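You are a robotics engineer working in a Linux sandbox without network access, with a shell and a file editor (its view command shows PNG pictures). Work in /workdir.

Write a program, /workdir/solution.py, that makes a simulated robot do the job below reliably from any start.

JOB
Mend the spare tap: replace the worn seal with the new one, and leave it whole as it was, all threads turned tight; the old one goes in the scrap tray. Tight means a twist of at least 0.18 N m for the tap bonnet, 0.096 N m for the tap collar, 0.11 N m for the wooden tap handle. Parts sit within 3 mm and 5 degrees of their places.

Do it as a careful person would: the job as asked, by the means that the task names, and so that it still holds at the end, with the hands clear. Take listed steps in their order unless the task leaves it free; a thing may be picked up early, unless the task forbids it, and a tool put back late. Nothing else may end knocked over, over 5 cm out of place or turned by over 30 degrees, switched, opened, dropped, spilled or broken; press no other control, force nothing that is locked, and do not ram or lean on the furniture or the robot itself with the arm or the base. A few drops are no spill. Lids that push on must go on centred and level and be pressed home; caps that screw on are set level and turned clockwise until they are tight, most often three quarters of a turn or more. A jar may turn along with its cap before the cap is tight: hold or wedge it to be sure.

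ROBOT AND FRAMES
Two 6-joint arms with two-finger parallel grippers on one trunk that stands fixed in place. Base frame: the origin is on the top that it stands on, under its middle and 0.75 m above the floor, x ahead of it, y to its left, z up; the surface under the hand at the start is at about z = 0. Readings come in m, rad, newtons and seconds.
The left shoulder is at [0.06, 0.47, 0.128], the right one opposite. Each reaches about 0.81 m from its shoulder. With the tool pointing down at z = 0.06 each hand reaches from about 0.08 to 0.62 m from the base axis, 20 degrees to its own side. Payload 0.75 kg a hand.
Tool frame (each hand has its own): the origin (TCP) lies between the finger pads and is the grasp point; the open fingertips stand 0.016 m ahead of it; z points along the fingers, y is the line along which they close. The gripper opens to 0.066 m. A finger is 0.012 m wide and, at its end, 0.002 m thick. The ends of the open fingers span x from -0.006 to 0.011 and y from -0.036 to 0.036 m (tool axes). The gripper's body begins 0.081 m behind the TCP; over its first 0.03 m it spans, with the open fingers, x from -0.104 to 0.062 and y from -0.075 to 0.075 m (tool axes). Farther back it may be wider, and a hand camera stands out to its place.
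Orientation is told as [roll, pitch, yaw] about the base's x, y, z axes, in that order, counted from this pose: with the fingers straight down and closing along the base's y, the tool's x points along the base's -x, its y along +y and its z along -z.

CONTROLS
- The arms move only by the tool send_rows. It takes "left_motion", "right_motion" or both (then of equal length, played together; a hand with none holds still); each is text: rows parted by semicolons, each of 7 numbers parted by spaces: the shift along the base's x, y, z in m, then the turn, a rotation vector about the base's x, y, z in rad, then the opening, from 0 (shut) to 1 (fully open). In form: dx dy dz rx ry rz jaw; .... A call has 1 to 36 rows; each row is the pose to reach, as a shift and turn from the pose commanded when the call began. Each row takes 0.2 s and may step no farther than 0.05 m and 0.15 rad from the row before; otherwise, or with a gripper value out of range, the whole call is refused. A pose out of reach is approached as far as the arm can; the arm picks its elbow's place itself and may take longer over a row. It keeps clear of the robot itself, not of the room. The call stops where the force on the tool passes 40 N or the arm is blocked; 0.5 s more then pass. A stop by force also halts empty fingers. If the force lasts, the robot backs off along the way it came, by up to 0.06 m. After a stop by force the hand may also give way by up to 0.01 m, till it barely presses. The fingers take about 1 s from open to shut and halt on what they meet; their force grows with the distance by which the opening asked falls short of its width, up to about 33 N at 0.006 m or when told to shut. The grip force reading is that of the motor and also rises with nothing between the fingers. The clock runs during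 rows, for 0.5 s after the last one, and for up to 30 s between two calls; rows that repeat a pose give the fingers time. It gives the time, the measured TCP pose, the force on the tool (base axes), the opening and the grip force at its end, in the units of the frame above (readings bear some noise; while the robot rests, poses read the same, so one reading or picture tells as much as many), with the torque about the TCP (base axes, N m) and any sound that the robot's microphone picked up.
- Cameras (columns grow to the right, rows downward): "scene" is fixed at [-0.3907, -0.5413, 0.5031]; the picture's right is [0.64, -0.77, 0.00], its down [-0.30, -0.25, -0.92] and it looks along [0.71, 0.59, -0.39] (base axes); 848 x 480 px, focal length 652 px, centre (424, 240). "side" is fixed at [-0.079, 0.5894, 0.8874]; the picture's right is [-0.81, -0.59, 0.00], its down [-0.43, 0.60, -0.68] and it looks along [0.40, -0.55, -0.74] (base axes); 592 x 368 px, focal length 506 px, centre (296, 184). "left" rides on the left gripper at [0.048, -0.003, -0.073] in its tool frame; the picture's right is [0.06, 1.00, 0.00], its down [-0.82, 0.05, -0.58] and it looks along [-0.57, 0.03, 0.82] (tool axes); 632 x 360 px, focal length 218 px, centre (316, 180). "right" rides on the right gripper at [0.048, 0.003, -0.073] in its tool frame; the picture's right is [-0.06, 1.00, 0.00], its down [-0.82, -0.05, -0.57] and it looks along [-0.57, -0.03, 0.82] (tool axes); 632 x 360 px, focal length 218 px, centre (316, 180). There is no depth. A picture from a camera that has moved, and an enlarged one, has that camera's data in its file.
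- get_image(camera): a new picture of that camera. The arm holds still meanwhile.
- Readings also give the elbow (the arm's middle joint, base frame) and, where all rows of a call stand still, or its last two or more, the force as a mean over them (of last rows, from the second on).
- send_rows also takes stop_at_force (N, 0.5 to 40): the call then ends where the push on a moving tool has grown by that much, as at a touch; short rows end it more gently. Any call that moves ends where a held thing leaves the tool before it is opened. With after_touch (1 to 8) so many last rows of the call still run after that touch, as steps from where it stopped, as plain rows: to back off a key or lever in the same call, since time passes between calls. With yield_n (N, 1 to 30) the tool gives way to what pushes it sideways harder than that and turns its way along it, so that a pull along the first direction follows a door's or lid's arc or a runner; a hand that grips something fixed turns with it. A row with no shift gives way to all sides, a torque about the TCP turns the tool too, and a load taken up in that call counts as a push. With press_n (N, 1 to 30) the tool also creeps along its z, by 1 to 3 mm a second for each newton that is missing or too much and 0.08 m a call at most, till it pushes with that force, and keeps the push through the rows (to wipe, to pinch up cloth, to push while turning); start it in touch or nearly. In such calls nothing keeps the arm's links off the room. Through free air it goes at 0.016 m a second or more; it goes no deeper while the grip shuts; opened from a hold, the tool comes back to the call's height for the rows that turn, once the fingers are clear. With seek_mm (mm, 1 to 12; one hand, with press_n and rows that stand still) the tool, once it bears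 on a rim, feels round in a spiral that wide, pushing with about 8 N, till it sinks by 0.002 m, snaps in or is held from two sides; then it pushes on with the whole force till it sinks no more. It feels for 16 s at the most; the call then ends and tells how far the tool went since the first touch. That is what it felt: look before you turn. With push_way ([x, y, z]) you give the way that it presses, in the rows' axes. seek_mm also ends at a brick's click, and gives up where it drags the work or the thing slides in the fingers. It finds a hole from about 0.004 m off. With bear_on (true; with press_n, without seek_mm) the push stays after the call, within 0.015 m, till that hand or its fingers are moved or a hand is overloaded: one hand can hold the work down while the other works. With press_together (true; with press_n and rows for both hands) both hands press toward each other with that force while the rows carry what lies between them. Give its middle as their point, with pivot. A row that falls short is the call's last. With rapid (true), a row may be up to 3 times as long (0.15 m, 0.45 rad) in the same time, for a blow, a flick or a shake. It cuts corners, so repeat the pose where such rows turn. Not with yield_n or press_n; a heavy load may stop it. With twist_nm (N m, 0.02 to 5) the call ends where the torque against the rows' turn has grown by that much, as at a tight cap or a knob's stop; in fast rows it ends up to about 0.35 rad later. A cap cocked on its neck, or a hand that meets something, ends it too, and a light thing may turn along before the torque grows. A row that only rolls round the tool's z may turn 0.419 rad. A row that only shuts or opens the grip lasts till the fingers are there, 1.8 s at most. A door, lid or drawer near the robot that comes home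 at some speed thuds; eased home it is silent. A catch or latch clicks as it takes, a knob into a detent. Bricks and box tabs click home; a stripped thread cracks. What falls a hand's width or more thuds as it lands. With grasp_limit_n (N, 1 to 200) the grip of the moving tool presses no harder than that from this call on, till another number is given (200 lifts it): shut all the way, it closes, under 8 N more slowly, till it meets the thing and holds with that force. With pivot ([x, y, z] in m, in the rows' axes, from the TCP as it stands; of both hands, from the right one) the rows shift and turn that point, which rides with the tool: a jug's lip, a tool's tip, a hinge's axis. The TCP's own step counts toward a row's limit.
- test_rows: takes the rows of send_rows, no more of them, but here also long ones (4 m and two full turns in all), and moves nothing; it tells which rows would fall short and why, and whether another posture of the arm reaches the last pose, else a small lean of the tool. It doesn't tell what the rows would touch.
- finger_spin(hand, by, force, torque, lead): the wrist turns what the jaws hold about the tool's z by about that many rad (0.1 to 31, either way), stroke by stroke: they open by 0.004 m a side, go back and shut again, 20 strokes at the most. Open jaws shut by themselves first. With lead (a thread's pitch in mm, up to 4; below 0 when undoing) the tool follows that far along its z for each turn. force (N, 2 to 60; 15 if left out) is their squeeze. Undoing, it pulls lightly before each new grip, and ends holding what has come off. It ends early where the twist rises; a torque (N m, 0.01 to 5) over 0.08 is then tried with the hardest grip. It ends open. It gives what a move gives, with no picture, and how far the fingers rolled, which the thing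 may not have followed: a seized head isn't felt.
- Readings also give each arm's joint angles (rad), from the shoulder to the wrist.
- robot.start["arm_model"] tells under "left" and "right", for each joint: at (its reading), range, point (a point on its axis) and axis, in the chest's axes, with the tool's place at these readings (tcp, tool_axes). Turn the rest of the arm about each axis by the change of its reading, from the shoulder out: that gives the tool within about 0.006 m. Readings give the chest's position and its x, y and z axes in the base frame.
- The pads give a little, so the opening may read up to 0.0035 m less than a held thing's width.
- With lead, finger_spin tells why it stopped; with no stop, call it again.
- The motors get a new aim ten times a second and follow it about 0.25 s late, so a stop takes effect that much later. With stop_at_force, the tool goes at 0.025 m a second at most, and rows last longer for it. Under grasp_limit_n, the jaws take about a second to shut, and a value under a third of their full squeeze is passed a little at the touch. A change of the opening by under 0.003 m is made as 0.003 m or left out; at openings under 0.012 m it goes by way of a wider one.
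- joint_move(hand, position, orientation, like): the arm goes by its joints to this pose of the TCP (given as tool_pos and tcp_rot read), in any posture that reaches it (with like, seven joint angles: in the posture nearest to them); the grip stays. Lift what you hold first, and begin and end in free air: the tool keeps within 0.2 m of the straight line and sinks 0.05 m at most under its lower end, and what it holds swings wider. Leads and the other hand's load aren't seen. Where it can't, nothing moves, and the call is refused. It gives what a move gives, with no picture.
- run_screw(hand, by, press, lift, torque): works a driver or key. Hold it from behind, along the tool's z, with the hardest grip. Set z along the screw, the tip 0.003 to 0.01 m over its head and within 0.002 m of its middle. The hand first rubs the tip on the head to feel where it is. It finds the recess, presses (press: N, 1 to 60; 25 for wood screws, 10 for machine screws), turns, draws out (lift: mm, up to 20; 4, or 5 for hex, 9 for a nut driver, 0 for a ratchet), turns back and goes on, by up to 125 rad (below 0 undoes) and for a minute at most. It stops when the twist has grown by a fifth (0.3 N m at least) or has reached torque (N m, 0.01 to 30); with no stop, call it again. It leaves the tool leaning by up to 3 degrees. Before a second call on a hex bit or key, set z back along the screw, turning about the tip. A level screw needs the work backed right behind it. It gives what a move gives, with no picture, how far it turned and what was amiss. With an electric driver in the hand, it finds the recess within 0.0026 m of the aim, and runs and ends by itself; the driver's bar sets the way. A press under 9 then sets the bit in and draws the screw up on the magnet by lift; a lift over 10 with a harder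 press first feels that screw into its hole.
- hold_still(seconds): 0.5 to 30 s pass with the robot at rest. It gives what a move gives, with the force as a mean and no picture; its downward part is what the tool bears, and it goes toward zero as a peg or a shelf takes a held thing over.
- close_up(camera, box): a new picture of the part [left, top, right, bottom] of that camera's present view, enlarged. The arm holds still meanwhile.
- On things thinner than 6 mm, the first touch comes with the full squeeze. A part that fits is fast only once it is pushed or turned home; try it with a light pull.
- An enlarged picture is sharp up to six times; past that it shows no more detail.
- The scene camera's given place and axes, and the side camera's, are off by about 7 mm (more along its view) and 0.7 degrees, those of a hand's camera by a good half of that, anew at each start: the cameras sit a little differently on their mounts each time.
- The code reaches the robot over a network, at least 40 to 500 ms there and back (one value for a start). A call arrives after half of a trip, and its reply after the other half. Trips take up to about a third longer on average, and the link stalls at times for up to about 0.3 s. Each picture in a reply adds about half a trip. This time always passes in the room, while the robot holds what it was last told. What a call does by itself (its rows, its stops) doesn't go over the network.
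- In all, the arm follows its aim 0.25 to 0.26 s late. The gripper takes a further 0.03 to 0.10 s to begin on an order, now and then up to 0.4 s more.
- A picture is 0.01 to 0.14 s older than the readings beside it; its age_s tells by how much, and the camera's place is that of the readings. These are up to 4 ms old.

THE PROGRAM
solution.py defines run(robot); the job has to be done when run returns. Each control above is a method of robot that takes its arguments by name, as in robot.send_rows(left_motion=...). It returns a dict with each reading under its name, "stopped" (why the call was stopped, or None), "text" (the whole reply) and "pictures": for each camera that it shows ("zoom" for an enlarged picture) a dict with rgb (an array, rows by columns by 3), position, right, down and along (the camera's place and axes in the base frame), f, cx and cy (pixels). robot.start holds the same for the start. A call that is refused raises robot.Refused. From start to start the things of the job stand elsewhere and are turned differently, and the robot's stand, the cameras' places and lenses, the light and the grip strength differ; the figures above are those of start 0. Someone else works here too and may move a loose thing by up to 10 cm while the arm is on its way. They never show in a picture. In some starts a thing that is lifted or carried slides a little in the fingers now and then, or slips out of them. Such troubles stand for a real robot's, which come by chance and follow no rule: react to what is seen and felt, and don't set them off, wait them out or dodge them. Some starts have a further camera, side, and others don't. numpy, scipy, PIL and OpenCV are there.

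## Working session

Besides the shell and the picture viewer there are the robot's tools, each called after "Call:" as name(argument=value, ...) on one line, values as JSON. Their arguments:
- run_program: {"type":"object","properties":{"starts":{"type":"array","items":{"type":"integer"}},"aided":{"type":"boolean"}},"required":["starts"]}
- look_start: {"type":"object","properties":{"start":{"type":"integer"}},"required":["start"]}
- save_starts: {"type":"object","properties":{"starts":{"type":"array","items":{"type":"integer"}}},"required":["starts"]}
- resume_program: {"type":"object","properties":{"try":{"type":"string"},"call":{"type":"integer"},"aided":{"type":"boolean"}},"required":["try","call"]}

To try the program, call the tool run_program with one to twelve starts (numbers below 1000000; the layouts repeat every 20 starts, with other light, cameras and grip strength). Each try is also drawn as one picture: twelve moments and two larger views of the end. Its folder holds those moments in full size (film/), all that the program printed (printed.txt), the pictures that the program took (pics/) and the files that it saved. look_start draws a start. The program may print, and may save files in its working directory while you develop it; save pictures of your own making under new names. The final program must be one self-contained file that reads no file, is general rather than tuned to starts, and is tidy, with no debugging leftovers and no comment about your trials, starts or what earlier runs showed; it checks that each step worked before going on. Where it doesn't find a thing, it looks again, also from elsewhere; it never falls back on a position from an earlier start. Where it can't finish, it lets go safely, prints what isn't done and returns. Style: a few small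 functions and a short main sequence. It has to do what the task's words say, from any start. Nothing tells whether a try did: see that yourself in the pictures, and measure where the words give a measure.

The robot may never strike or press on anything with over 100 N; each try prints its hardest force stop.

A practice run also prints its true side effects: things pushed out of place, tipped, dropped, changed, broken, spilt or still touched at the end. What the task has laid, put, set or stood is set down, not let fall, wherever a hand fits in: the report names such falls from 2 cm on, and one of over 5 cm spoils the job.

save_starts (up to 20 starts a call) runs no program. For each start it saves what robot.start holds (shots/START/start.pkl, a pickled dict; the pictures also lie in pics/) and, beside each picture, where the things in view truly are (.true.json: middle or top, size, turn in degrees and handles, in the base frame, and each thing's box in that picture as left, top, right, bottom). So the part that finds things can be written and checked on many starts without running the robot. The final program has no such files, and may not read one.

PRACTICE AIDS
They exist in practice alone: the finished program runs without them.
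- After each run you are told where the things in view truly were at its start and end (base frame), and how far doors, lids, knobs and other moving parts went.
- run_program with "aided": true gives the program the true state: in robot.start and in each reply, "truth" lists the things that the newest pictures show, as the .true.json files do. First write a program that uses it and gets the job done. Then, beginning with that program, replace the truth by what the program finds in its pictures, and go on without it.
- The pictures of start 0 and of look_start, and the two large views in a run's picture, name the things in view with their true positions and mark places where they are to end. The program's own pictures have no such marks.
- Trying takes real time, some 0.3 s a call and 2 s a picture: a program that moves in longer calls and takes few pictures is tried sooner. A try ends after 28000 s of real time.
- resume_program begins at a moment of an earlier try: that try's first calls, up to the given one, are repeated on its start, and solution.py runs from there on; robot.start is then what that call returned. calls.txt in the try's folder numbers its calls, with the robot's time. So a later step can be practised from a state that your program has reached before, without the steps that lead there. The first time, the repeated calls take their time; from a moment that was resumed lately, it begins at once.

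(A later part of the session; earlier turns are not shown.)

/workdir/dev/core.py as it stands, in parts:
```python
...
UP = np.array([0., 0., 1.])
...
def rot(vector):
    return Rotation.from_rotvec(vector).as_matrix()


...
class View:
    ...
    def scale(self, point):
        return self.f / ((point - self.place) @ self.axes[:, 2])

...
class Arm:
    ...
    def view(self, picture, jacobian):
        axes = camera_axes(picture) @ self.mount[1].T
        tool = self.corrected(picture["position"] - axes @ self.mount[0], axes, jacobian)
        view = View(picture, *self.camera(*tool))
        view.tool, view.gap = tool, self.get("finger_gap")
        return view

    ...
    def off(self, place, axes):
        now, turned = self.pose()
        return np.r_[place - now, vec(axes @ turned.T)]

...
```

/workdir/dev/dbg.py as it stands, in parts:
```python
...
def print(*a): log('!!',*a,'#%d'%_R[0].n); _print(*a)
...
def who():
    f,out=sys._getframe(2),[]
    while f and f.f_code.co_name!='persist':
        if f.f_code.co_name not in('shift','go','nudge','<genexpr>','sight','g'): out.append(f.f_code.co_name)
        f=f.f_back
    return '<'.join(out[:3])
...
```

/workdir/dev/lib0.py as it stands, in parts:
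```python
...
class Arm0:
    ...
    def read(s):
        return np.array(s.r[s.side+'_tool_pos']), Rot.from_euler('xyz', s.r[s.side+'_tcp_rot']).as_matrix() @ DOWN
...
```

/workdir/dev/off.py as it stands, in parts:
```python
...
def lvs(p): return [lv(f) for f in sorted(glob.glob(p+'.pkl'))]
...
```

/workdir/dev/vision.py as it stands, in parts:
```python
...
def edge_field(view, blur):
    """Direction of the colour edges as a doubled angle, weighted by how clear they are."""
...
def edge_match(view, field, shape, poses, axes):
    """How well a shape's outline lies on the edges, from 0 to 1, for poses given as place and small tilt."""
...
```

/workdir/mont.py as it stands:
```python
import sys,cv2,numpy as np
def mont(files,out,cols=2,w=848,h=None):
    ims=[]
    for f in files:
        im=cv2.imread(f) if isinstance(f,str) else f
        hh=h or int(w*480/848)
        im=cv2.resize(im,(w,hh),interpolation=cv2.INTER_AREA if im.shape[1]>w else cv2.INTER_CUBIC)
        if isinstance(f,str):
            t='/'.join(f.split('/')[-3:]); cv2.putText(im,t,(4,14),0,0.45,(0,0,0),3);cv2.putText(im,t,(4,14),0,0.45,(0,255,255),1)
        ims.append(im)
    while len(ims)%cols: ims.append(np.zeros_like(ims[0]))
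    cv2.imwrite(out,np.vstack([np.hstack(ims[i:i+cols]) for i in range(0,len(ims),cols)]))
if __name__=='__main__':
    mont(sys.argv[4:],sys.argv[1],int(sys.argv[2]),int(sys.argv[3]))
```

```bash
cd /workdir; cat dev/job.py
```

```text
@dataclass(eq=False)
class Part:
    """Shape is a turned profile and its visible rims, in mm. Seat is the height of its foot on the tap, grasp that of the
    fingertips over its foot, room the opening that passes it freely, and twist the torque it is tightened with."""
    name: str
    shape: tuple
    seat: float
    grasp: float
    width: float
    room: float
    thread: float = 0.0
    pitch: float = 0.0
    twist: float = 0.0


RING = [(11.25, 0), (11.25, 5.6), (10.95, 6)], [(10.95, 6), (4.6, 6)]
TAP = ([(10, 96), (10, 104), (10.8, 104), (10.8, 111), (10.3, 112), (3.75, 112), (3.75, 130), (4, 130), (4, 138),
        (3, 139.5), (3, 150.8), (2, 152)], [(10.3, 112), (2, 152)])
WORN = Part("worn seal", RING, 0.112, 0.002, 0.0225, 0.042)
SEAL = Part("new seal", RING, 0.112, 0.002, 0.0225, 0.042)
WASHER = Part("washer", RING, 0.118, 0.002, 0.0225, 0.042)
BONNET = Part("bonnet", ([(16.7, 0), (16.7, 17), (15.8, 18), (16, 21), (15.3, 22)], [(15.3, 22), (4.75, 22)]),
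              0.106, 0.004, 0.034, 0.052, thread=0.0045, pitch=0.0015, twist=0.32)
COLLAR = Part("collar", ([(11.7, 0), (11.7, 11), (11.25, 12)], [(11.25, 12), (4.4, 12)]),
              0.134, 0.002, 0.024, 0.044, thread=0.00375, pitch=0.00125, twist=0.18)
HANDLE = Part("handle", ([(9.6, 0), (9.6, 12), (10.05, 20), (11.6, 40), (13.4, 60), (14.5, 72), (15, 80), (13.8, 87), (7.9, 93)],
                         [(7.9, 93), (9.6, 12)]), 0.146, 0.024, 0.025, 0.064, thread=0.0045, pitch=0.001, twist=0.2)
FINGERTIPS = np.array([0.003, 0, 0.016])
STEM_TOP, TRAVEL, HIGH, STROKE = 0.152, 0.205, 0.3, 2.5
SEEN, ATTEMPTS = 0.3, 5


class Worker(Arm):
    """An arm with what it knows of the things, in its own frame. The list of parts on the tap is shared."""

    def __init__(self, robot, side, stack):
        super().__init__(robot, side)
        self.stack, self.places, self.lean = stack, {}, 0.0
        self.tap, self.level, self.tray = None, np.inf, None
        self.first = self.ground = self.red = None


def stacked(parts):
    """The shape of the tap with these parts on it."""
    profile, rims = TAP
    for part in parts:
        own, own_rims = ([(r, z + 1000 * part.seat) for r, z in points] for points in part.shape)
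        (_, low), (_, high) = own[0], own[-1]
        radii, heights = np.transpose(profile)
        below = [p for p in profile if p[1] < low] + [(np.interp(low - 0.01, heights, radii), low)]
        above = [p for p in profile if p[1] > high]
        profile = below + own + [(np.interp(high + 0.01, heights, radii), high)] * bool(above) + above
        rims = rims + own_rims
    return profile, rims


# Moving about

def level(arm):
    axes = arm.pose()[1]
    return upright(np.arctan2(-axes[0, 1], axes[1, 1]))


def tilted(bearing, lean):
    return rot(-lean * heading(bearing + np.pi / 2)) @ upright(bearing)


def lean_for(arm, place):
    """How far the tool has to lean outward to reach a place."""
    for lean in np.arange(0, 0.75, 0.05):
        if norm(place - 0.2 * tilted(arm.bearing(place), lean)[:, 2] - arm.shoulder) < 0.55:
            break
    return lean


def travel(arm, place, axes):
    """Rise, swing round close to the shoulder, and reach out again."""
    now, height = arm.pose()[0], max(place[2], TRAVEL)
    if now[2] < TRAVEL:
        arm.go(at(now, TRAVEL), arm.pose()[1])
    if abs(arm.wrist()) > 0.2:
        arm.roll(0)
    if abs(arm.bearing(now) - arm.bearing(place)) > 0.3:
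        for point in (now, place):
            arm.go(at(arm.shoulder + 0.25 * heading(arm.bearing(point)), height), upright(arm.bearing(point)))
    arm.go(at(place, height), axes)
    arm.go(place, axes)


def home(arm):
    travel(arm, at(arm.shoulder + [0.22, 0, 0], HIGH + 0.02), upright(0))


def slide(arm, place, axes, step=0.004):
    """Go straight up or down in short corrected steps."""
    for _ in range(40):
        twist = arm.off(place, axes)
        if abs(twist[2]) < 0.001:
            return
        twist[2] = np.clip(twist[2], -step, step)
        arm.nudge(twist, lean=0)
        if np.sign(twist[2]) * arm.get("force")[2] < -18:
            break
    raise Trouble("something is in the way")


# Finding things

def enlarged(arm, shape, guess, span):
    radii, heights = np.transpose(shape[0]) / 1000
    return arm.look(guess + heights[:, None] * UP, radii.max() + span)


def sight(arm, shape, guess, span=0.004, depth=0.0, lean=0.0, earlier=()):
    """Where a shape stands near a guess, from an enlarged picture."""
    place, _, score = fit([enlarged(arm, shape, guess, span), *earlier], shape, guess, [span, span, depth], lean=lean)
    if score < SEEN:
        raise Trouble("not seen where it should be")
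    return place


def overlook(arm, shape, guess, span):
    """Two enlarged pictures of a place, from high up and from two sides."""
    target, views = guess + np.mean(shape[0], 0)[1] / 1000 * UP, []
    reach, bearing = max(norm((target - arm.shoulder)[:2]) - 0.15, 0.2), arm.sign * min(arm.sign * arm.bearing(target), 1.25)
    for side in (-0.06, 0.06):
        eye = at(arm.shoulder + reach * heading(bearing + side / reach), HIGH + 0.01)
        along = unit(target - 0.015 * heading(bearing) - eye)
        across = unit(np.cross(heading(bearing), along))
        arm.go(eye, np.c_[np.cross(across, along), across, along])
        views.append(enlarged(arm, shape, guess, span))
    return views


def colour_fits(view, part, foot):
    """The three rings have one shape and are told apart by their colours."""
    face = foot + 0.006 * UP + 0.008 * heading(np.linspace(0, 2 * np.pi, 24))
    red, green, _ = np.median(sample(view.rgb, view.pixel(face)[None])[0], 0)
    return bool(part.thread) or part is (SEAL if red > 1.5 * green else WASHER if green > 135 else WORN)


def find_tap(arm, part):
    """Find the tap, and see whether the part is on it."""
    rest = [other for other in arm.stack if other is not part]
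    for guess in [arm.tap] * (arm.tap is not None) + dark_plates(arm, arm.ground):
        views = overlook(arm, stacked(rest + [part]), guess, 0.035)
        place, _, score = max((fit(views, stacked(parts), guess, [0.035, 0.035, 0.005]) for parts in (rest, rest + [part])),
                              key=lambda found: found[2])
        if score > SEEN:
            foot, _, score = fit(views, part.shape, place + (part.seat + part.thread / 2) * UP, [0.002, 0.002, 0.002 + part.thread / 2])
            arm.stack[:] = rest + [part] * bool(score > SEEN and colour_fits(views[0], part, foot))
            return at(place, place[2] if np.isinf(arm.level) else arm.level)
    raise Trouble("the tap is not to be seen")


def find_loose(arm, part):
    """Look closely at the small things that are new on the table, or red, till one of them is the part."""
    score = arm.red if part is SEAL else specks(arm.ground) - cv2.dilate(specks(arm.first), np.ones((5, 5)))
    for place in arm.places.values():
        score = score * (away(place) > 0.022)
    best, found = SEEN + 0.05, None
    home(arm)
    for guess in peaks(score * (away(arm.shoulder) < 0.65), 6):
        views = overlook(arm, part.shape, guess + 0.012 * UP, 0.02)
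        foot, _, match = fit(views, part.shape, guess + 0.012 * UP, [0.02, 0.02, 0.016])
        if match > best and colour_fits(views[0], part, foot):
            best, found = match, foot
        if best > 0.5:
            break
    if found is None:
        raise Trouble("not found")
    return found


def take_stock(arm, part):
    """Map the arm's half of the table, and forget where the part was unless it is on the tap."""
    shots = sweep(arm)
    if arm.first is None:
        calibrate(arm, shots)
    views = [arm.view(*shot) for shot in shots]
    arm.ground, arm.red = ground_map(views, 0.006), red_specks(views)
    if arm.first is None:
        arm.first = arm.ground
    if part is WORN:
        arm.tray = yellow_tray(arm, views)
    arm.places.pop(part, None)
    arm.tap = find_tap(arm, part)


def free_spot(arm, part):
    """A bare place in front of the shoulder. The tall handle stands farther out, clear of the hand's way to the rest."""
    room = clearance(arm, arm.ground)
    for other, place in arm.places.items():
        room = np.minimum(room, away(place) - 0.09 * (HANDLE in (part, other)))
    wish = arm.shoulder + [0.43 if part is HANDLE else 0.24, 0, 0]
    return peaks(np.minimum(room, 0.07) - 0.1 * away(wish))[0]


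# Taking parts

def grasp_place(part, foot, axes):
    return foot + part.grasp * UP - axes @ FINGERTIPS


def centre(arm, part, foot, axes):
    """Bring the open fingers round a part, and return where it is."""
    for _ in range(4):
        arm.settle(grasp_place(part, foot, axes), axes, within=0.0009)
        foot = sight(arm, part.shape, foot, depth=0.002 if part.thread else 0)
        if norm(arm.off(grasp_place(part, foot, axes), axes)[:3] * [1, 1, 0.6]) < 0.0013:
            break
    return foot


def clasp(arm, part, foot, axes):
    """Centre the fingers on a part and shut them, afresh if the hand has crept up or down meanwhile."""
    for _ in range(3):
        arm.grip(part.width + 0.01)
        foot = centre(arm, part, foot, axes)
        arm.grip(0)
        if abs(arm.off(grasp_place(part, foot, axes), axes)[2]) < (0.004 if part.thread else 0.002):
            break
    arm.relax()
    return foot


def approach(arm, part, foot, axes):
    """Look at a part from two places over it and go down to it; the tall handle is met from the side."""
    mounted, tall = part in arm.stack, part is HANDLE
    clear = (0.085 if tall else STEM_TOP + 0.014 - part.seat if mounted else 0.04) * UP
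    short = 0.05 * heading(arm.bearing(foot)) * tall
    arm.grip(part.room)
    travel(arm, grasp_place(part, foot, axes) - short + clear + (0.045 * axes[:, 1] + 0.015 * UP) * (not tall), axes)
    if mounted:
        foot = sight(arm, stacked(arm.stack), arm.tap, 0.028, 0.008) + part.seat * UP
    foot = sight(arm, part.shape, foot, 0.003 if mounted else 0.014, 0.006)
    aside = enlarged(arm, part.shape, foot, 0.004)
    arm.go(grasp_place(part, foot, axes) - short + clear * (0.4 if tall else 1), axes)
    foot = sight(arm, part.shape, foot, 0.005, 0.005, earlier=[aside])
    arm.settle(grasp_place(part, foot, axes) - short + clear * (not tall), axes, within=0.002)
    arm.go(grasp_place(part, foot, axes), axes, pace=0.015)
    return foot


def comes_away(arm):
    """Whether the held part follows a light pull."""
    height = arm.pose()[0][2]
    arm.send([np.zeros(6)] * 14, press_n=2, push_way=[0, 0, 1])
    return arm.pose()[0][2] > height + 0.004


def unscrew(arm, part, foot):
    """Turn a part off stroke by stroke. The push on it keeps the loose stand from sliding."""
    rise, risen = part.pitch * STROKE / np.pi, foot[2] - part.seat - arm.tap[2]
    for stroke in range(1, 12):
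        arm.grip(part.width + 0.01)
        arm.roll(STROKE, about=FINGERTIPS[0])
        foot = clasp(arm, part, foot, level(arm)) + rise * UP
        arm.roll(-STROKE, about=FINGERTIPS[0], wait=3, press_n=6)
        if risen + stroke * rise > part.thread and comes_away(arm):
            return
    raise Trouble("it does not come off")


def lift_off(arm, part, axes):
    """Draw the held part up till its foot is clear of the stem."""
    place, now = arm.pose()
    slide(arm, place + max(STEM_TOP + 0.008 + part.grasp - (place + now @ FINGERTIPS)[2], 0) * UP, axes)


def pick(arm, part):
    """Take a part off the tap, or up from where it lies."""
    mounted = part in arm.stack
    if not mounted and part not in arm.places:
        arm.places[part] = find_loose(arm, part)
    foot = arm.tap + part.seat * UP if mounted else arm.places[part]
    arm.lean = 0.0 if mounted and part is not WORN else lean_for(arm, foot + 0.07 * UP)
    axes = tilted(arm.bearing(foot), arm.lean)
    foot = approach(arm, part, foot, axes)
    if mounted and part.thread:
        arm.level = min(arm.level, foot[2] - part.seat)
        arm.tap = at(foot, arm.level)
        unscrew(arm, part, foot)
        axes = level(arm)
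    else:
        foot = clasp(arm, part, foot, axes)
    if mounted:
        lift_off(arm, part, axes)
        arm.stack.remove(part)
    else:
        del arm.places[part]
        slide(arm, grasp_place(part, foot + 0.014 * UP, axes), axes)


# Putting parts down

def in_hand(arm, part):
    """The way from the TCP to the foot of the held part, in the tool's axes."""
    place, axes = arm.pose()
    foot = sight(arm, part.shape, place + axes @ FINGERTIPS - part.grasp * UP, 0.006, 0.006, lean=0.02 * (part is HANDLE))
    return axes.T @ (foot - place)


def touch_down(arm):
    """Lower the hand till a second light push gets it no farther."""
    for _ in range(4):
        height = arm.pose()[0][2]
        arm.shift(-0.026 * UP, pace=0.002, stop_at_force=5)
        if arm.pose()[0][2] > height - 0.0015:
            return


def set_down(arm, part, foot):
    """Put the held part down level from over a place, and return where it stands."""
    axes = tilted(arm.bearing(foot), arm.lean)
    arm.go(grasp_place(part, foot + 0.04 * UP, axes), axes)
    held = in_hand(arm, part)
    arm.settle(foot + 0.012 * UP - axes @ held, axes, within=0.002)
    touch_down(arm)
    place, now = arm.pose()
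    if place[2] + (now @ held)[2] > foot[2] + 0.008:
        raise Trouble("something lies where it was to go")
    arm.grip(part.width + 0.014)
    foot = sight(arm, part.shape, place + now @ held, 0.005, 0.002)
    arm.grip(part.room)
    return foot


def park(arm, part):
    spot = free_spot(arm, part)
    travel(arm, at(spot, TRAVEL), tilted(arm.bearing(spot), arm.lean))
    arm.places[part] = set_down(arm, part, spot)


def check_tray(arm, place, radius):
    """From over a place in the tray, no bare table may show round it."""
    travel(arm, at(place, TRAVEL), upright(arm.bearing(place)))
    view, points = arm.look(), place + radius * heading(np.linspace(0, 2 * np.pi, 60))
    colours = sample(view.rgb, view.pixel(points)[None])[0]
    if (bare(colours, table_colour(arm, arm.ground)) & view.shows(points)).mean() > 0.1:
        raise Trouble("the tray is not where it was")


def scrap(arm, part):
    check_tray(arm, arm.tray, 0.04)
    check_tray(arm, set_down(arm, part, arm.tray), 0.02)


def lower_on(arm, part):
    """Thread the held part over the stem, down to its seat or to where its thread begins."""
    over, bearing = arm.tap + (STEM_TOP + 0.01) * UP, arm.bearing(arm.tap)
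    travel(arm, grasp_place(part, over + 0.01 * UP, upright(bearing)) - 0.04 * heading(bearing), upright(bearing))
    arm.roll(-STROKE)
    axes, shape = level(arm), stacked(arm.stack)
    arm.settle(grasp_place(part, over, axes) - 0.022 * axes[:, 0], axes, within=0.002)
    arm.tap = sight(arm, shape, sight(arm, shape, arm.tap, 0.016), 0.002)
    held = axes @ in_hand(arm, part)
    arm.settle(arm.tap + (STEM_TOP + 0.008) * UP - held, axes, within=0.002)
    arm.settle(arm.tap + (STEM_TOP + 0.003) * UP - held, axes, within=0.0005)
    slide(arm, arm.tap + (part.seat + part.thread + 0.001) * UP - held, axes, 0.003)


def turn_in(arm, part, pace):
    """One clockwise stroke under a light push. True once the part resists with its full twist."""
    while arm.wrist() < STROKE - 0.1:
        arm.roll(min(arm.wrist() + 32 * pace, STROKE), pace=pace, about=FINGERTIPS[0], wait=3, press_n=5, twist_nm=0.1)
        twists = []
        while (twists or arm.stopped) and len(twists) < 14 and arm.wrist() < STROKE + 0.3:
            arm.send([np.r_[0, 0, 0, 0.025 * arm.aim]])
            twists.append(arm.get("torque")[2])
            if len(twists) > 1 and np.mean(twists[-2:]) > part.twist:
                return True
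    return False


def screw_on(arm, part):
    rise, foot = part.pitch * STROKE / np.pi, arm.tap + (part.seat + part.thread) * UP
    for stroke in range(1, 10):
        if turn_in(arm, part, 0.3 if (stroke + 1) * rise < part.thread else 0.07):
            return
        if stroke == 1 and comes_away(arm):
            raise Trouble("its thread does not take")
        arm.grip(part.width + 0.01)
        arm.roll(-STROKE, about=FINGERTIPS[0])
        foot = clasp(arm, part, foot - rise * UP, level(arm))
    raise Trouble("it does not get tight")


def mount(arm, part):
    if arm.lean:
        park(arm, part)
        pick(arm, part)
    lower_on(arm, part)
    if part.thread:
        screw_on(arm, part)
    arm.grip(part.width + 0.014)
    seat = arm.tap + part.seat * UP
    if sight(arm, part.shape, seat, depth=part.thread)[2] > seat[2] + 0.002:
        raise Trouble("it is not down on its seat")
    arm.stack.append(part)
    arm.grip(part.room)


# The job

def let_go(arm, part):
    """Empty the hand: what is fast on the tap stays there, anything else is set down. Then draw the arm back."""
    if arm.holds():
        place, axes = arm.pose()
        if norm((place - arm.tap)[:2]) > 0.04 or (place + axes @ FINGERTIPS)[2] - part.grasp > STEM_TOP + 0.004:
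            park(arm, part)
        elif comes_away(arm):
            lift_off(arm, part, axes)
            park(arm, part)
    arm.grip(part.room)
    home(arm)


def persist(arm, step, part):
    """Carry a step out; if it goes wrong, empty the hand, see where everything is now, and begin it again."""
    for attempt in range(ATTEMPTS):
        try:
            if attempt:
                let_go(arm, part)
            if attempt or arm.first is None:
                take_stock(arm, part)
            pick(arm, part)
            return step(arm, part)
        except (Trouble, arm.robot.Refused) as trouble:
            print(f"{part.name}: {trouble}")
    raise Trouble("gave up")


def run(robot):
    stack = [WORN, WASHER, BONNET, COLLAR, HANDLE]
    left, right = Worker(robot, "left", stack), Worker(robot, "right", stack)
    try:
        home(left)
        home(right)
        for part in (HANDLE, COLLAR, BONNET, WASHER):
            persist(right, park, part)
        home(right)
        left.tap = right.tap
        persist(left, scrap, WORN)
        home(left)
        for part in (SEAL, WASHER, BONNET, COLLAR, HANDLE):
            persist(right, mount, part)
        home(right)
    except Trouble as trouble:
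        print("Not done:", trouble)
```

```bash
cd /workdir; cat dev/dbg.py dev/build.sh dev/lg.sh dev/sv.py dev/off.py dev/c.py
```

```text
import pickle, time, base64, zlib, traceback, sys
np.set_printoptions(precision=4, suppress=True, linewidth=200)
def log(*a):
    with open('log.txt','a') as f: _print(*a,file=f)
_print=print
def print(*a): log('!!',*a,'#%d'%_R[0].n); _print(*a)
_n=[0]; _step=['']; STATE=None; STOP=None; FAULT=None; _R=[None]; _W={}
def keep(name,v,**kw):
    _n[0]+=1
    d={k:x for k,x in vars(v).items() if k in('f','centre','place','axes','tool','gap')}; d.update(kw)
    d['jpg']=cv2.imencode('.jpg',v.rgb[...,::-1],[1,93])[1]
    pickle.dump(d,open('v%03d_%s.pkl'%(_n[0],name),'wb')); return v
def truth(r):
    return {t['name']:t for t in r.get('truth',[])}
def tl(robot,*names):
    return ' '.join('%s %s %s/%s'%(n.split()[-1] if 'seal' not in n else n.replace(' seal',''),(np.array(t.get('centre',t.get('top')))*1000).round().astype(int).tolist(),t['yaw'],t.get('tilt')) for n,t in robot.T.items() if any(n.endswith(k) for k in names))
def who():
    f,out=sys._getframe(2),[]
    while f and f.f_code.co_name!='persist':
        if f.f_code.co_name not in('shift','go','nudge','<genexpr>','sight','g'): out.append(f.f_code.co_name)
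        f=f.f_back
    return '<'.join(out[:3])
_send=Arm.send
def send(arm,rows,**kw):
    w=who()
    if FAULT: FAULT(arm,w,rows)
    try: _send(arm,rows,**kw)
    finally:
        p,R=arm.pose()
        log(' .',w,'#%d'%arm.robot.n,'p',(p*1000).round(1),'t',np.degrees(R[:2,2]).round(1),'gap %.1f'%(arm.get('finger_gap')*1000),'F',arm.get('force'),'T',arm.get('torque')[2],'q6 %.2f'%arm.wrist(),arm.stopped[:70],*[l[:60] for l in arm.reply['text'].split('\n') if 'heard' in l or 'out of reach' in l])
Arm.send=send
class Proxy:
    def __init__(s,robot,n=0): s._r,s.n,s.start,s.Refused=robot,n,robot.start,robot.Refused; s.T=truth(robot.start)
    def __getattr__(s,k):
        def f(**kw):
            s.n+=1; r=getattr(s._r,k)(**kw); s.T.update(truth(r)); s.clock=r.get('clock',0)
            with open('calls.pkl','ab') as f: pickle.dump((s.n,k,kw,{a:b for a,b in r.items() if a!='pictures'}),f)
            return r
        return f
PARTS={p.name:p for p in(WORN,SEAL,WASHER,BONNET,COLLAR,HANDLE)}
def _slim(p): return dict(p,rgb=np.zeros((*p['rgb'].shape[:2],0),np.uint8))
def _enc(v):
    if isinstance(v,Part): return ('PART',v.name)
    if isinstance(v,np.ndarray) and v.ndim==3 and v.size>1e5: return ('IMG',cv2.imencode('.jpg',v,[1,92])[1])
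    if isinstance(v,np.ndarray) and v.ndim==2 and v.size>1e5: return ('RED',np.clip(v,0,255).astype(np.uint8))
    if isinstance(v,list): return [_enc(x) for x in v]
    if isinstance(v,dict): return {_enc(k):_enc(x) for k,x in v.items()}
    return v
def _dec(v):
    if isinstance(v,tuple) and len(v)==2 and isinstance(v[0],str): return PARTS[v[1]] if v[0]=='PART' else cv2.imdecode(v[1],1) if v[0]=='IMG' else v[1].astype(np.float32)
    if isinstance(v,list): return [_dec(x) for x in v]
    if isinstance(v,dict): return {_dec(k):_dec(x) for k,x in v.items()}
    return v
def checkpoint(k,name,attempt):
    arms={}
    for arm in _W.values():
        d={a:_enc(v) for a,v in vars(arm).items() if a not in('robot','picture','reply')}
        d['picture']=_slim(arm.picture); d['reply']={a:v for a,v in arm.reply.items() if a not in('pictures','arm_model','truth','text')}; arms[arm.side]=d
    robot=_R[0]
    open('cp_%02d%s_%s_call%d.txt'%(k,'r'*attempt,name,robot.n),'w').write("STATE='%s'\n"%base64.b64encode(zlib.compress(pickle.dumps((k,attempt,arms,robot.n,{c:_slim(p) for c,p in robot.start['pictures'].items()},robot.T)))).decode())
_k=[0,0,0]
_persist,_home,_let_go,_pick=persist,home,let_go,pick
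def home(arm):
    if _k[0]>=_k[1]: _home(arm)
def let_go(arm,part):
    checkpoint(_k[0],_step[0],1); _let_go(arm,part)
def pick(arm,part):
    if _k[2]: _k[2]=0; raise Trouble('resumed')
    _pick(arm,part); log('   picked',tl(arm.robot,'stand',part.name.split()[-1]))
def persist(arm,step,part):
    _k[0]+=1
    if _k[0]<_k[1]: return
    _step[0]=step.__name__+'_'+part.name.split()[-1]
    if _step[0]==STOP: raise SystemExit
    checkpoint(_k[0],_step[0],0)
    log('==',_step[0],'call',arm.robot.n,'t',arm.reply['clock'])
    try: _persist(arm,step,part)
    finally: log('   truth',tl(arm.robot,'stand',part.name.split()[-1]))
_fit=fit
def fit(views,shape,guess,span,axes=np.eye(3),**kw):
    p,A,sc=_fit(views,shape,guess,span,axes,**kw)
    w=who()
    if len(views)<3:
        if len(views)>1: keep(_step[0],views[1],shape=shape,fit=p,fit_axes=A,guess=guess,score=sc,who=w,span=span)
        keep(_step[0],views[0],shape=shape,fit=p,fit_axes=A,guess=guess,score=sc,who=w,span=span)
        log('    fit v%03d'%_n[0],w.split('<')[0],(p*1000).round(1),'d',((p-guess)*1000).round(1),'s %.2f'%sc,'tool',(views[0].tool[1].T@(p-views[0].tool[0])*1000).round(1),np.degrees(A[:2,2]).round(1) if np.any(kw.get('lean',0)) else '')
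    return p,A,sc
_take_stock=take_stock
def take_stock(arm,part):
    try: _take_stock(arm,part)
    finally: cv2.imwrite('map%d_%s.png'%(arm.robot.n,arm.side),arm.ground[...,::-1]); log('   stock',[p.name for p in arm.stack],arm.tap,arm.tray)
_Worker=Worker
def Worker(robot,side,stack):
    if not STATE: arm=_Worker(robot,side,stack)
    else:
        k,attempt,arms,robot.n,cams,robot.T=pickle.loads(zlib.decompress(base64.b64decode(STATE)))
        robot.start=dict(robot.start,pictures=cams); _k[1]=k; _k[2]=attempt
        arm=_Worker.__new__(_Worker); vars(arm).update(_dec(arms[side])); arm.robot=robot; stack[:]=arm.stack; arm.stack=stack
    _W[side]=arm; return arm
_run=run
def run(robot):
    _R[0]=Proxy(robot)
    try: _run(_R[0]); log('== end',_R[0].n)
    except SystemExit: print('stopped')
    except Exception: log(traceback.format_exc()); print(traceback.format_exc()[-400:])
#!/bin/bash
# build.sh [checkpoint file or -] [stop step] [extra py file]
cd /workdir; (cat dev/core.py dev/vision.py dev/maps.py dev/job.py dev/dbg.py; [ -f "$1" ] && cat $1; [ -n "$2" ] && echo "STOP='$2'"; [ -f "$3" ] && cat $3) > solution.py; python3 -c "import solution"
#!/bin/bash
cat "$@" | sed -E "s/np.float64//g; s/array//g; s/stopped in row ([0-9]*) \((right|left) hand\): /STOP\1 /; s/['()]//g; s/, /,/g; s/\[ +/[/g; s/ +\]/]/g; s/\. / /g; s/\.\]/]/g" | tr -s ' ' | cut -c1-${W:-200}
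# sv.py cols width run n n n [run n n]  -> /tmp/m.jpg
exec(open('/workdir/dev/off.py').read())
ims=[]
for a in sys.argv[3:]:
    if '_' in a: d=a
    else:
        lo,hi=(a.split('-')*2)[:2]
        for n in range(int(lo),int(hi)+1): ims+=[show(v) for v in lvs('/workdir/runs/%s/v%03d_*'%(d,n))]
mont(ims,'/tmp/m.jpg',int(sys.argv[1]),int(sys.argv[2]))
import glob,sys,json
for f in ('core','vision','maps','job'): exec(open('/workdir/dev/%s.py'%f).read())
import pickle,time
np.set_printoptions(precision=4, suppress=True, linewidth=200)
sys.path.insert(0,'/workdir')
from mont import mont
log=print
def lv(f):
    v=View.__new__(View); vars(v).update(pickle.load(open(f,'rb'))); v.name=f
    if hasattr(v,'jpg'): v.rgb=cv2.imdecode(v.jpg,1)[...,::-1].copy()
    if not hasattr(v,'gap'): v.gap=.066
    return v
def lvs(p): return [lv(f) for f in sorted(glob.glob(p+'.pkl'))]
def draw(v,shape,p,axes=np.eye(3),im=None,col=(255,0,255),k=1):
    if im is None: im=cv2.resize(np.ascontiguousarray(v.rgb[...,::-1]),None,fx=k,fy=k,interpolation=cv2.INTER_CUBIC)
    pts,_=outline(shape,(v.place-p)@axes)
    pts=pts[v.shows(p+pts@axes.T)]
    for u in v.pixel(p+pts@axes.T): cv2.circle(im,tuple(int(round(x*16)) for x in np.clip((u+.5)*k-.5,-1e4,1e4)),16,col,-1,cv2.LINE_AA,4)
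    return im
def true0(s):
    T={}
    for f in glob.glob('/workdir/shots/%d/pics/*.true.json'%(s%20)):
        for t in json.load(open(f))['things']: T[t['name']]=t
    return T
def calls(d):
    out=[]
    with open(d+'/calls.pkl','rb') as f:
        while True:
            try: out.append(pickle.load(f))
            except EOFError: return out
def show(v):
    im=draw(v,v.shape,v.fit,v.fit_axes) if hasattr(v,'fit') else np.ascontiguousarray(v.rgb[...,::-1])
    t='/'.join(v.name.split('/')[-2:])[:-4]+(' %.2f'%v.score if hasattr(v,'score') else '')
    cv2.putText(im,t,(4,18),0,0.6,(0,0,0),4);cv2.putText(im,t,(4,18),0,0.6,(0,255,255),1);return im
exec(open('/workdir/dev/off.py').read())
def dump(d,a,b,side='right'):
    for n,k,kw,r in calls(d):
        if a<=n<=b:
            if k!='send_rows': print(n,k); continue
            m=kw.get(side+'_motion','')
            print(n,'t%.1f'%r['clock'],'rows',m.count(';')+1,'p',(np.array(r[side+'_tool_pos'])*1000).round().astype(int),'gap',r[side+'_finger_gap'],'g',r[side+'_grasp_force'],'F',r[side+'_force'],(r['stopped'] or '')[:150],'|'.join(l for l in r['text'].split('\n') if 'sound' in l or 'hear' in l))
```

```bash
cd /workdir; grep -nE '^==|^!!|^   stock|fit v0(4[6-9]|5[0-9]|6[0-9])' runs/025_start14/log.txt | W=170 dev/lg.sh | head -60; python3 dev/sv.py 3 530 025_start14 46-54
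```

```text
11:== park_handle call 10 t 15.3
31: stock [worn seal,washer,bonnet,collar,handle] [0.3341 -0.0195 0.0026] None
134:== park_collar call 143 t 178.8
211:== park_bonnet call 218 t 277.0
295:== park_washer call 300 t 377.6
350:== scrap_seal call 353 t 8.2
367: fit v047 find_tap [323.3 -22.6 0.4] d [-10.8 -3.6 -2.3] s 0.40 tool [55.2 -45.8 344.9] 
368: fit v049 find_tap [322.8 -22.4 1] d [-11.2 -3.4 -1.7] s 0.42 tool [55.2 -45.8 344.1] 
369: fit v051 find_tap [322.5 -22.2 113.2] d [-0.3 0.1 0.2] s 0.43 tool [-8.8 -12.8 258.1] 
370: stock [worn seal] [0.3228 -0.0224 0.001] [0.31 0.214 0.004]
375: fit v052 approach [348.2 0.8 12.5] d [25.3 23.2 11.5] s 0.23 tool [69.8 -14.1 169.7] 
376:!! worn seal: not seen where it should be #390
399: fit v054 find_tap [323.4 -22.6 -0.1] d [0.5 -0.2 -1.1] s 0.37 tool [53.2 -32.7 349.5] 
400: fit v056 find_tap [323.1 -22.8 0.4] d [0.3 -0.4 -0.6] s 0.40 tool [52.8 -32.8 349.1] 
401: fit v058 find_tap [322.7 -22.4 112.8] d [-0.4 0.3 0.4] s 0.40 tool [-10.9 -0.7 262.2] 
402: stock [worn seal] [0.3231 -0.0228 0.0004] [0.31 0.214 0.004]
407: fit v059 approach [348.2 -0.4 11.9] d [25.1 22.3 11.5] s 0.24 tool [67.2 -14.1 174.7] 
408:!! worn seal: not seen where it should be #433
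431: fit v061 find_tap [323.4 -23.1 -0.2] d [0.3 -0.3 -0.6] s 0.41 tool [55.1 -32.8 351.4] 
432: fit v063 find_tap [323.1 -22.9 0.3] d [0 -0.2 -0.1] s 0.43 tool [55 -32.9 350.9] 
433: fit v065 find_tap [322.5 -22.3 113] d [-0.7 0.6 0.7] s 0.43 tool [-8.8 -0.8 263.6] 
434: stock [worn seal] [0.3231 -0.0229 0.0003] [0.31 0.214 0.004]
439: fit v066 approach [348.8 -1.3 11.8] d [25.7 21.6 11.5] s 0.22 tool [72.4 -15.4 174.3] 
440:!! worn seal: not seen where it should be #476
463: fit v068 find_tap [323.5 -23.4 -0.2] d [0.3 -0.5 -0.5] s 0.41 tool [57.1 -35.1 351.6] 
466: stock [worn seal] [0.3231 -0.0232 0.0002] [0.31 0.214 0.004]
472:!! worn seal: not seen where it should be #519
498: stock [worn seal] [0.3235 -0.0234 -0.0001] [0.31 0.214 0.004]
504:!! worn seal: not seen where it should be #562
506:!! Not done: gave up #562
507:== end 562
```

```bash
cd /workdir; python3 dev/sv.py 2 700 025_start14 48-49 52 59
```

```text
(no output)
```

View /tmp/m.jpg

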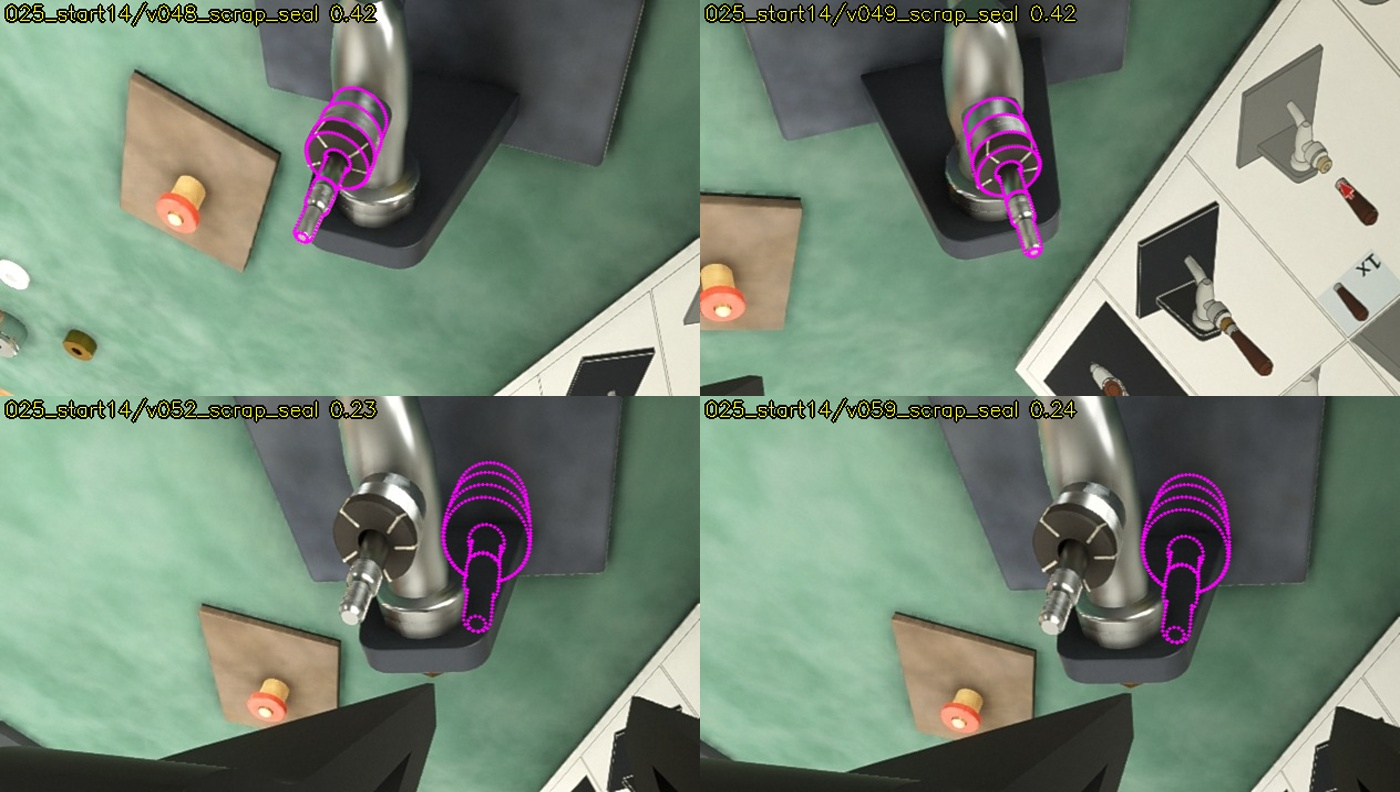

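```bash
cd /workdir; cat > /tmp/t1.py <<'E'
exec(open('/workdir/dev/off.py').read())
def fit2(views, shape, guess, span, axes=np.eye(3), lean=0.0, div=16, bl=0.5):
    span, random = np.array(span, float), np.random.default_rng(0)
    step = max(0.001, span.max() / div)
    steps=step*np.array([1,1,2])
    grid = np.meshgrid(*(np.arange(-n, n + 1) * s for n,s in zip(np.ceil(span / steps),steps)), 0, 0, 0)
    poses = np.r_[guess, 0, 0, 0] + np.stack(grid, -1).reshape(-1, 6)
    for size in np.geomspace(step, 0.0001, 4):
        fields = [edge_field(view, max(0.9, bl * size * view.scale(guess+np.mean(shape[0],0)[1]/1000*UP))) for view in views]
        jitter = np.r_[(span > 0) * size, lean * size / step, lean * size / step, 0] / 2
        for _ in range(3):
            scores = np.mean([edge_match(view, field, shape, poses, axes) for view, field in zip(views, fields)], 0)
            best = poses[np.argsort(-scores)[:12]]
            steps = random.normal(size=(300, 12)) @ (best - best[0]) / 3 + random.normal(size=(300, 6)) * jitter * random.random((300, 1))
            poses = np.r_[best[:1], best[0] + steps]
            poses[:, :3] = np.clip(poses[:, :3], guess - span - step, guess + span + step)
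    return best[0, :3], rot(best[0, 3:]) @ axes, scores.max()
for d in ('025_start14','025_start4','025_start11'):
  for v in lvs('runs/%s/v*'%d):
    if v.span[0]>=0.016 and v.who.startswith(('approach','lower_on')):
        out=[]
        for div,bl in ((8,.3),(16,.5),(16,.3)):
            t=time.time(); p,_,s=fit2([v],v.shape,v.guess,v.span,div=div,bl=bl); out.append('%s %.2f %.1fs'%(((p-v.fit)*1000).round(1),s,time.time()-t))
        print(v.name[5:26],v.who[:10],v.span[0],'%.2f'%v.score,((v.fit-v.guess)*1000).round(),*out,sep=' | ')
E
python3 /tmp/t1.py | dev/lg.sh; nproc
```

```text
025_start14/v007_park | approach<p | 0.028 | 0.67 | [-0 1 -0] | [0.1 -0 -0.1] 0.64 0.3s | [0.1 -0 -0.1] 0.64 0.7s | [0.1 0 -0.2] 0.64 0.5s
025_start14/v019_park | approach<p | 0.028 | 0.68 | [0 -0 1] | [-0.2 -0.1 0.7] 0.67 0.2s | [-0.3 -0.1 0.8] 0.67 0.3s | [-0.3 -0.1 0.8] 0.67 0.4s
025_start14/v029_park | approach<p | 0.028 | 0.67 | [0 0 2] | [0 0 -0] 0.67 0.2s | [-0 0 0] 0.67 0.4s | [0 0 -0] 0.67 0.3s
025_start14/v039_park | approach<p | 0.028 | 0.55 | [3 0 -5] | [-4.6 -0.7 7.7] 0.66 0.2s | [-4.6 -0.7 7.6] 0.66 0.3s | [-4.6 -0.7 7.6] 0.66 0.3s
025_start14/v052_scra | approach<p | 0.028 | 0.23 | [25 23 12] | [0 0.1 0] 0.22 0.2s | [0.4 -1.4 -1.8] 0.22 0.3s | [-24.5 -22.6 -10.7] 0.44 0.3s
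025_start14/v059_scra | approach<p | 0.028 | 0.24 | [25 22 11] | [-0 -0 0] 0.24 0.2s | [-24.6 -21.9 -10] 0.43 0.4s | [-24.7 -21.9 -10] 0.43 0.3s
025_start14/v066_scra | approach<p | 0.028 | 0.22 | [26 22 11] | [-0 0 0] 0.21 0.2s | [-25.1 -21.2 -10.8] 0.43 0.3s | [-25.1 -21.3 -10.9] 0.43 0.3s
025_start14/v073_scra | approach<p | 0.028 | 0.23 | [25 22 11] | [-24.3 -21.5 -10.7] 0.43 0.2s | [-24.3 -21.5 -10.6] 0.43 0.3s | [-24.3 -21.5 -10.6] 0.43 0.3s
025_start14/v080_scra | approach<p | 0.028 | 0.22 | [25 22 12] | [-25.1 -21.5 -10.4] 0.42 0.2s | [-25.1 -21.4 -10.4] 0.42 0.4s | [-25 -21.4 -10.4] 0.42 0.3s
025_start4/v007_park_ | approach<p | 0.028 | 0.65 | [-0 -2 -0] | [-0 0 0.1] 0.64 0.2s | [-0 -0 0.1] 0.64 0.6s | [-0 -0 0.1] 0.64 0.4s
025_start4/v020_park_ | approach<p | 0.028 | 0.72 | [-0 -1 1] | [-0 0 0] 0.72 0.2s | [-0 -0 0.1] 0.72 0.4s | [-0 0 0] 0.72 0.3s
025_start4/v030_park_ | approach<p | 0.028 | 0.68 | [-0 0 1] | [0 -0 -0] 0.68 0.2s | [0 0 -0.1] 0.68 0.3s | [0 0 -0] 0.68 0.3s
025_start4/v041_park_ | approach<p | 0.028 | 0.54 | [3 1 -5] | [-4 -2.5 8.5] 0.66 0.2s | [-4.1 -2.6 8.7] 0.66 0.3s | [-4 -2.5 8.6] 0.66 0.3s
025_start4/v054_scrap | approach<p | 0.028 | 0.41 | [-0 -2 1] | [-0.1 -0.2 -0.3] 0.40 0.2s | [-0.1 -0.2 -0.4] 0.40 0.3s | [-0.1 -0.2 -0.4] 0.40 0.3s
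025_start4/v067_mount | lower_on<m | 0.016 | 0.63 | [-0 -0 0] | [-0 0 0] 0.63 0.1s | [-0 0 0] 0.63 0.1s | [-0 0 0] 0.63 0.1s
025_start11/v007_park | approach<p | 0.028 | 0.71 | [0 0 -0] | [-0 0 -0] 0.70 0.2s | [0 0.1 -0.2] 0.70 0.6s | [-0 -0 0] 0.70 0.6s
025_start11/v019_park | approach<p | 0.028 | 0.72 | [-0 -0 0] | [0 0 -0.1] 0.71 0.2s | [0 0 -0.1] 0.71 0.3s | [0 0 -0.1] 0.71 0.3s
025_start11/v029_park | approach<p | 0.028 | 0.65 | [0 0 0] | [-0 -0 0.1] 0.64 0.2s | [-0 -0 0.1] 0.64 0.3s | [0 0 -0] 0.64 0.3s
025_start11/v039_park | approach<p | 0.028 | 0.68 | [-1 -1 3] | [-0.1 -0 0.2] 0.68 0.2s | [-0.1 -0.1 0.3] 0.68 0.4s | [-0.1 -0.1 0.3] 0.68 0.3s
025_start11/v052_scra | approach<p | 0.028 | 0.42 | [0 -1 -0] | [0.1 0.4 0.6] 0.41 0.2s | [0.1 0.5 0.6] 0.41 0.3s | [0.1 0.4 0.6] 0.41 0.3s
025_start11/v065_moun | lower_on<m | 0.016 | 0.64 | [-0 -1 0] | [0 0 0] 0.64 0.1s | [0 0 0] 0.64 0.1s | [0 -0 0] 0.64 0.1s
2
```

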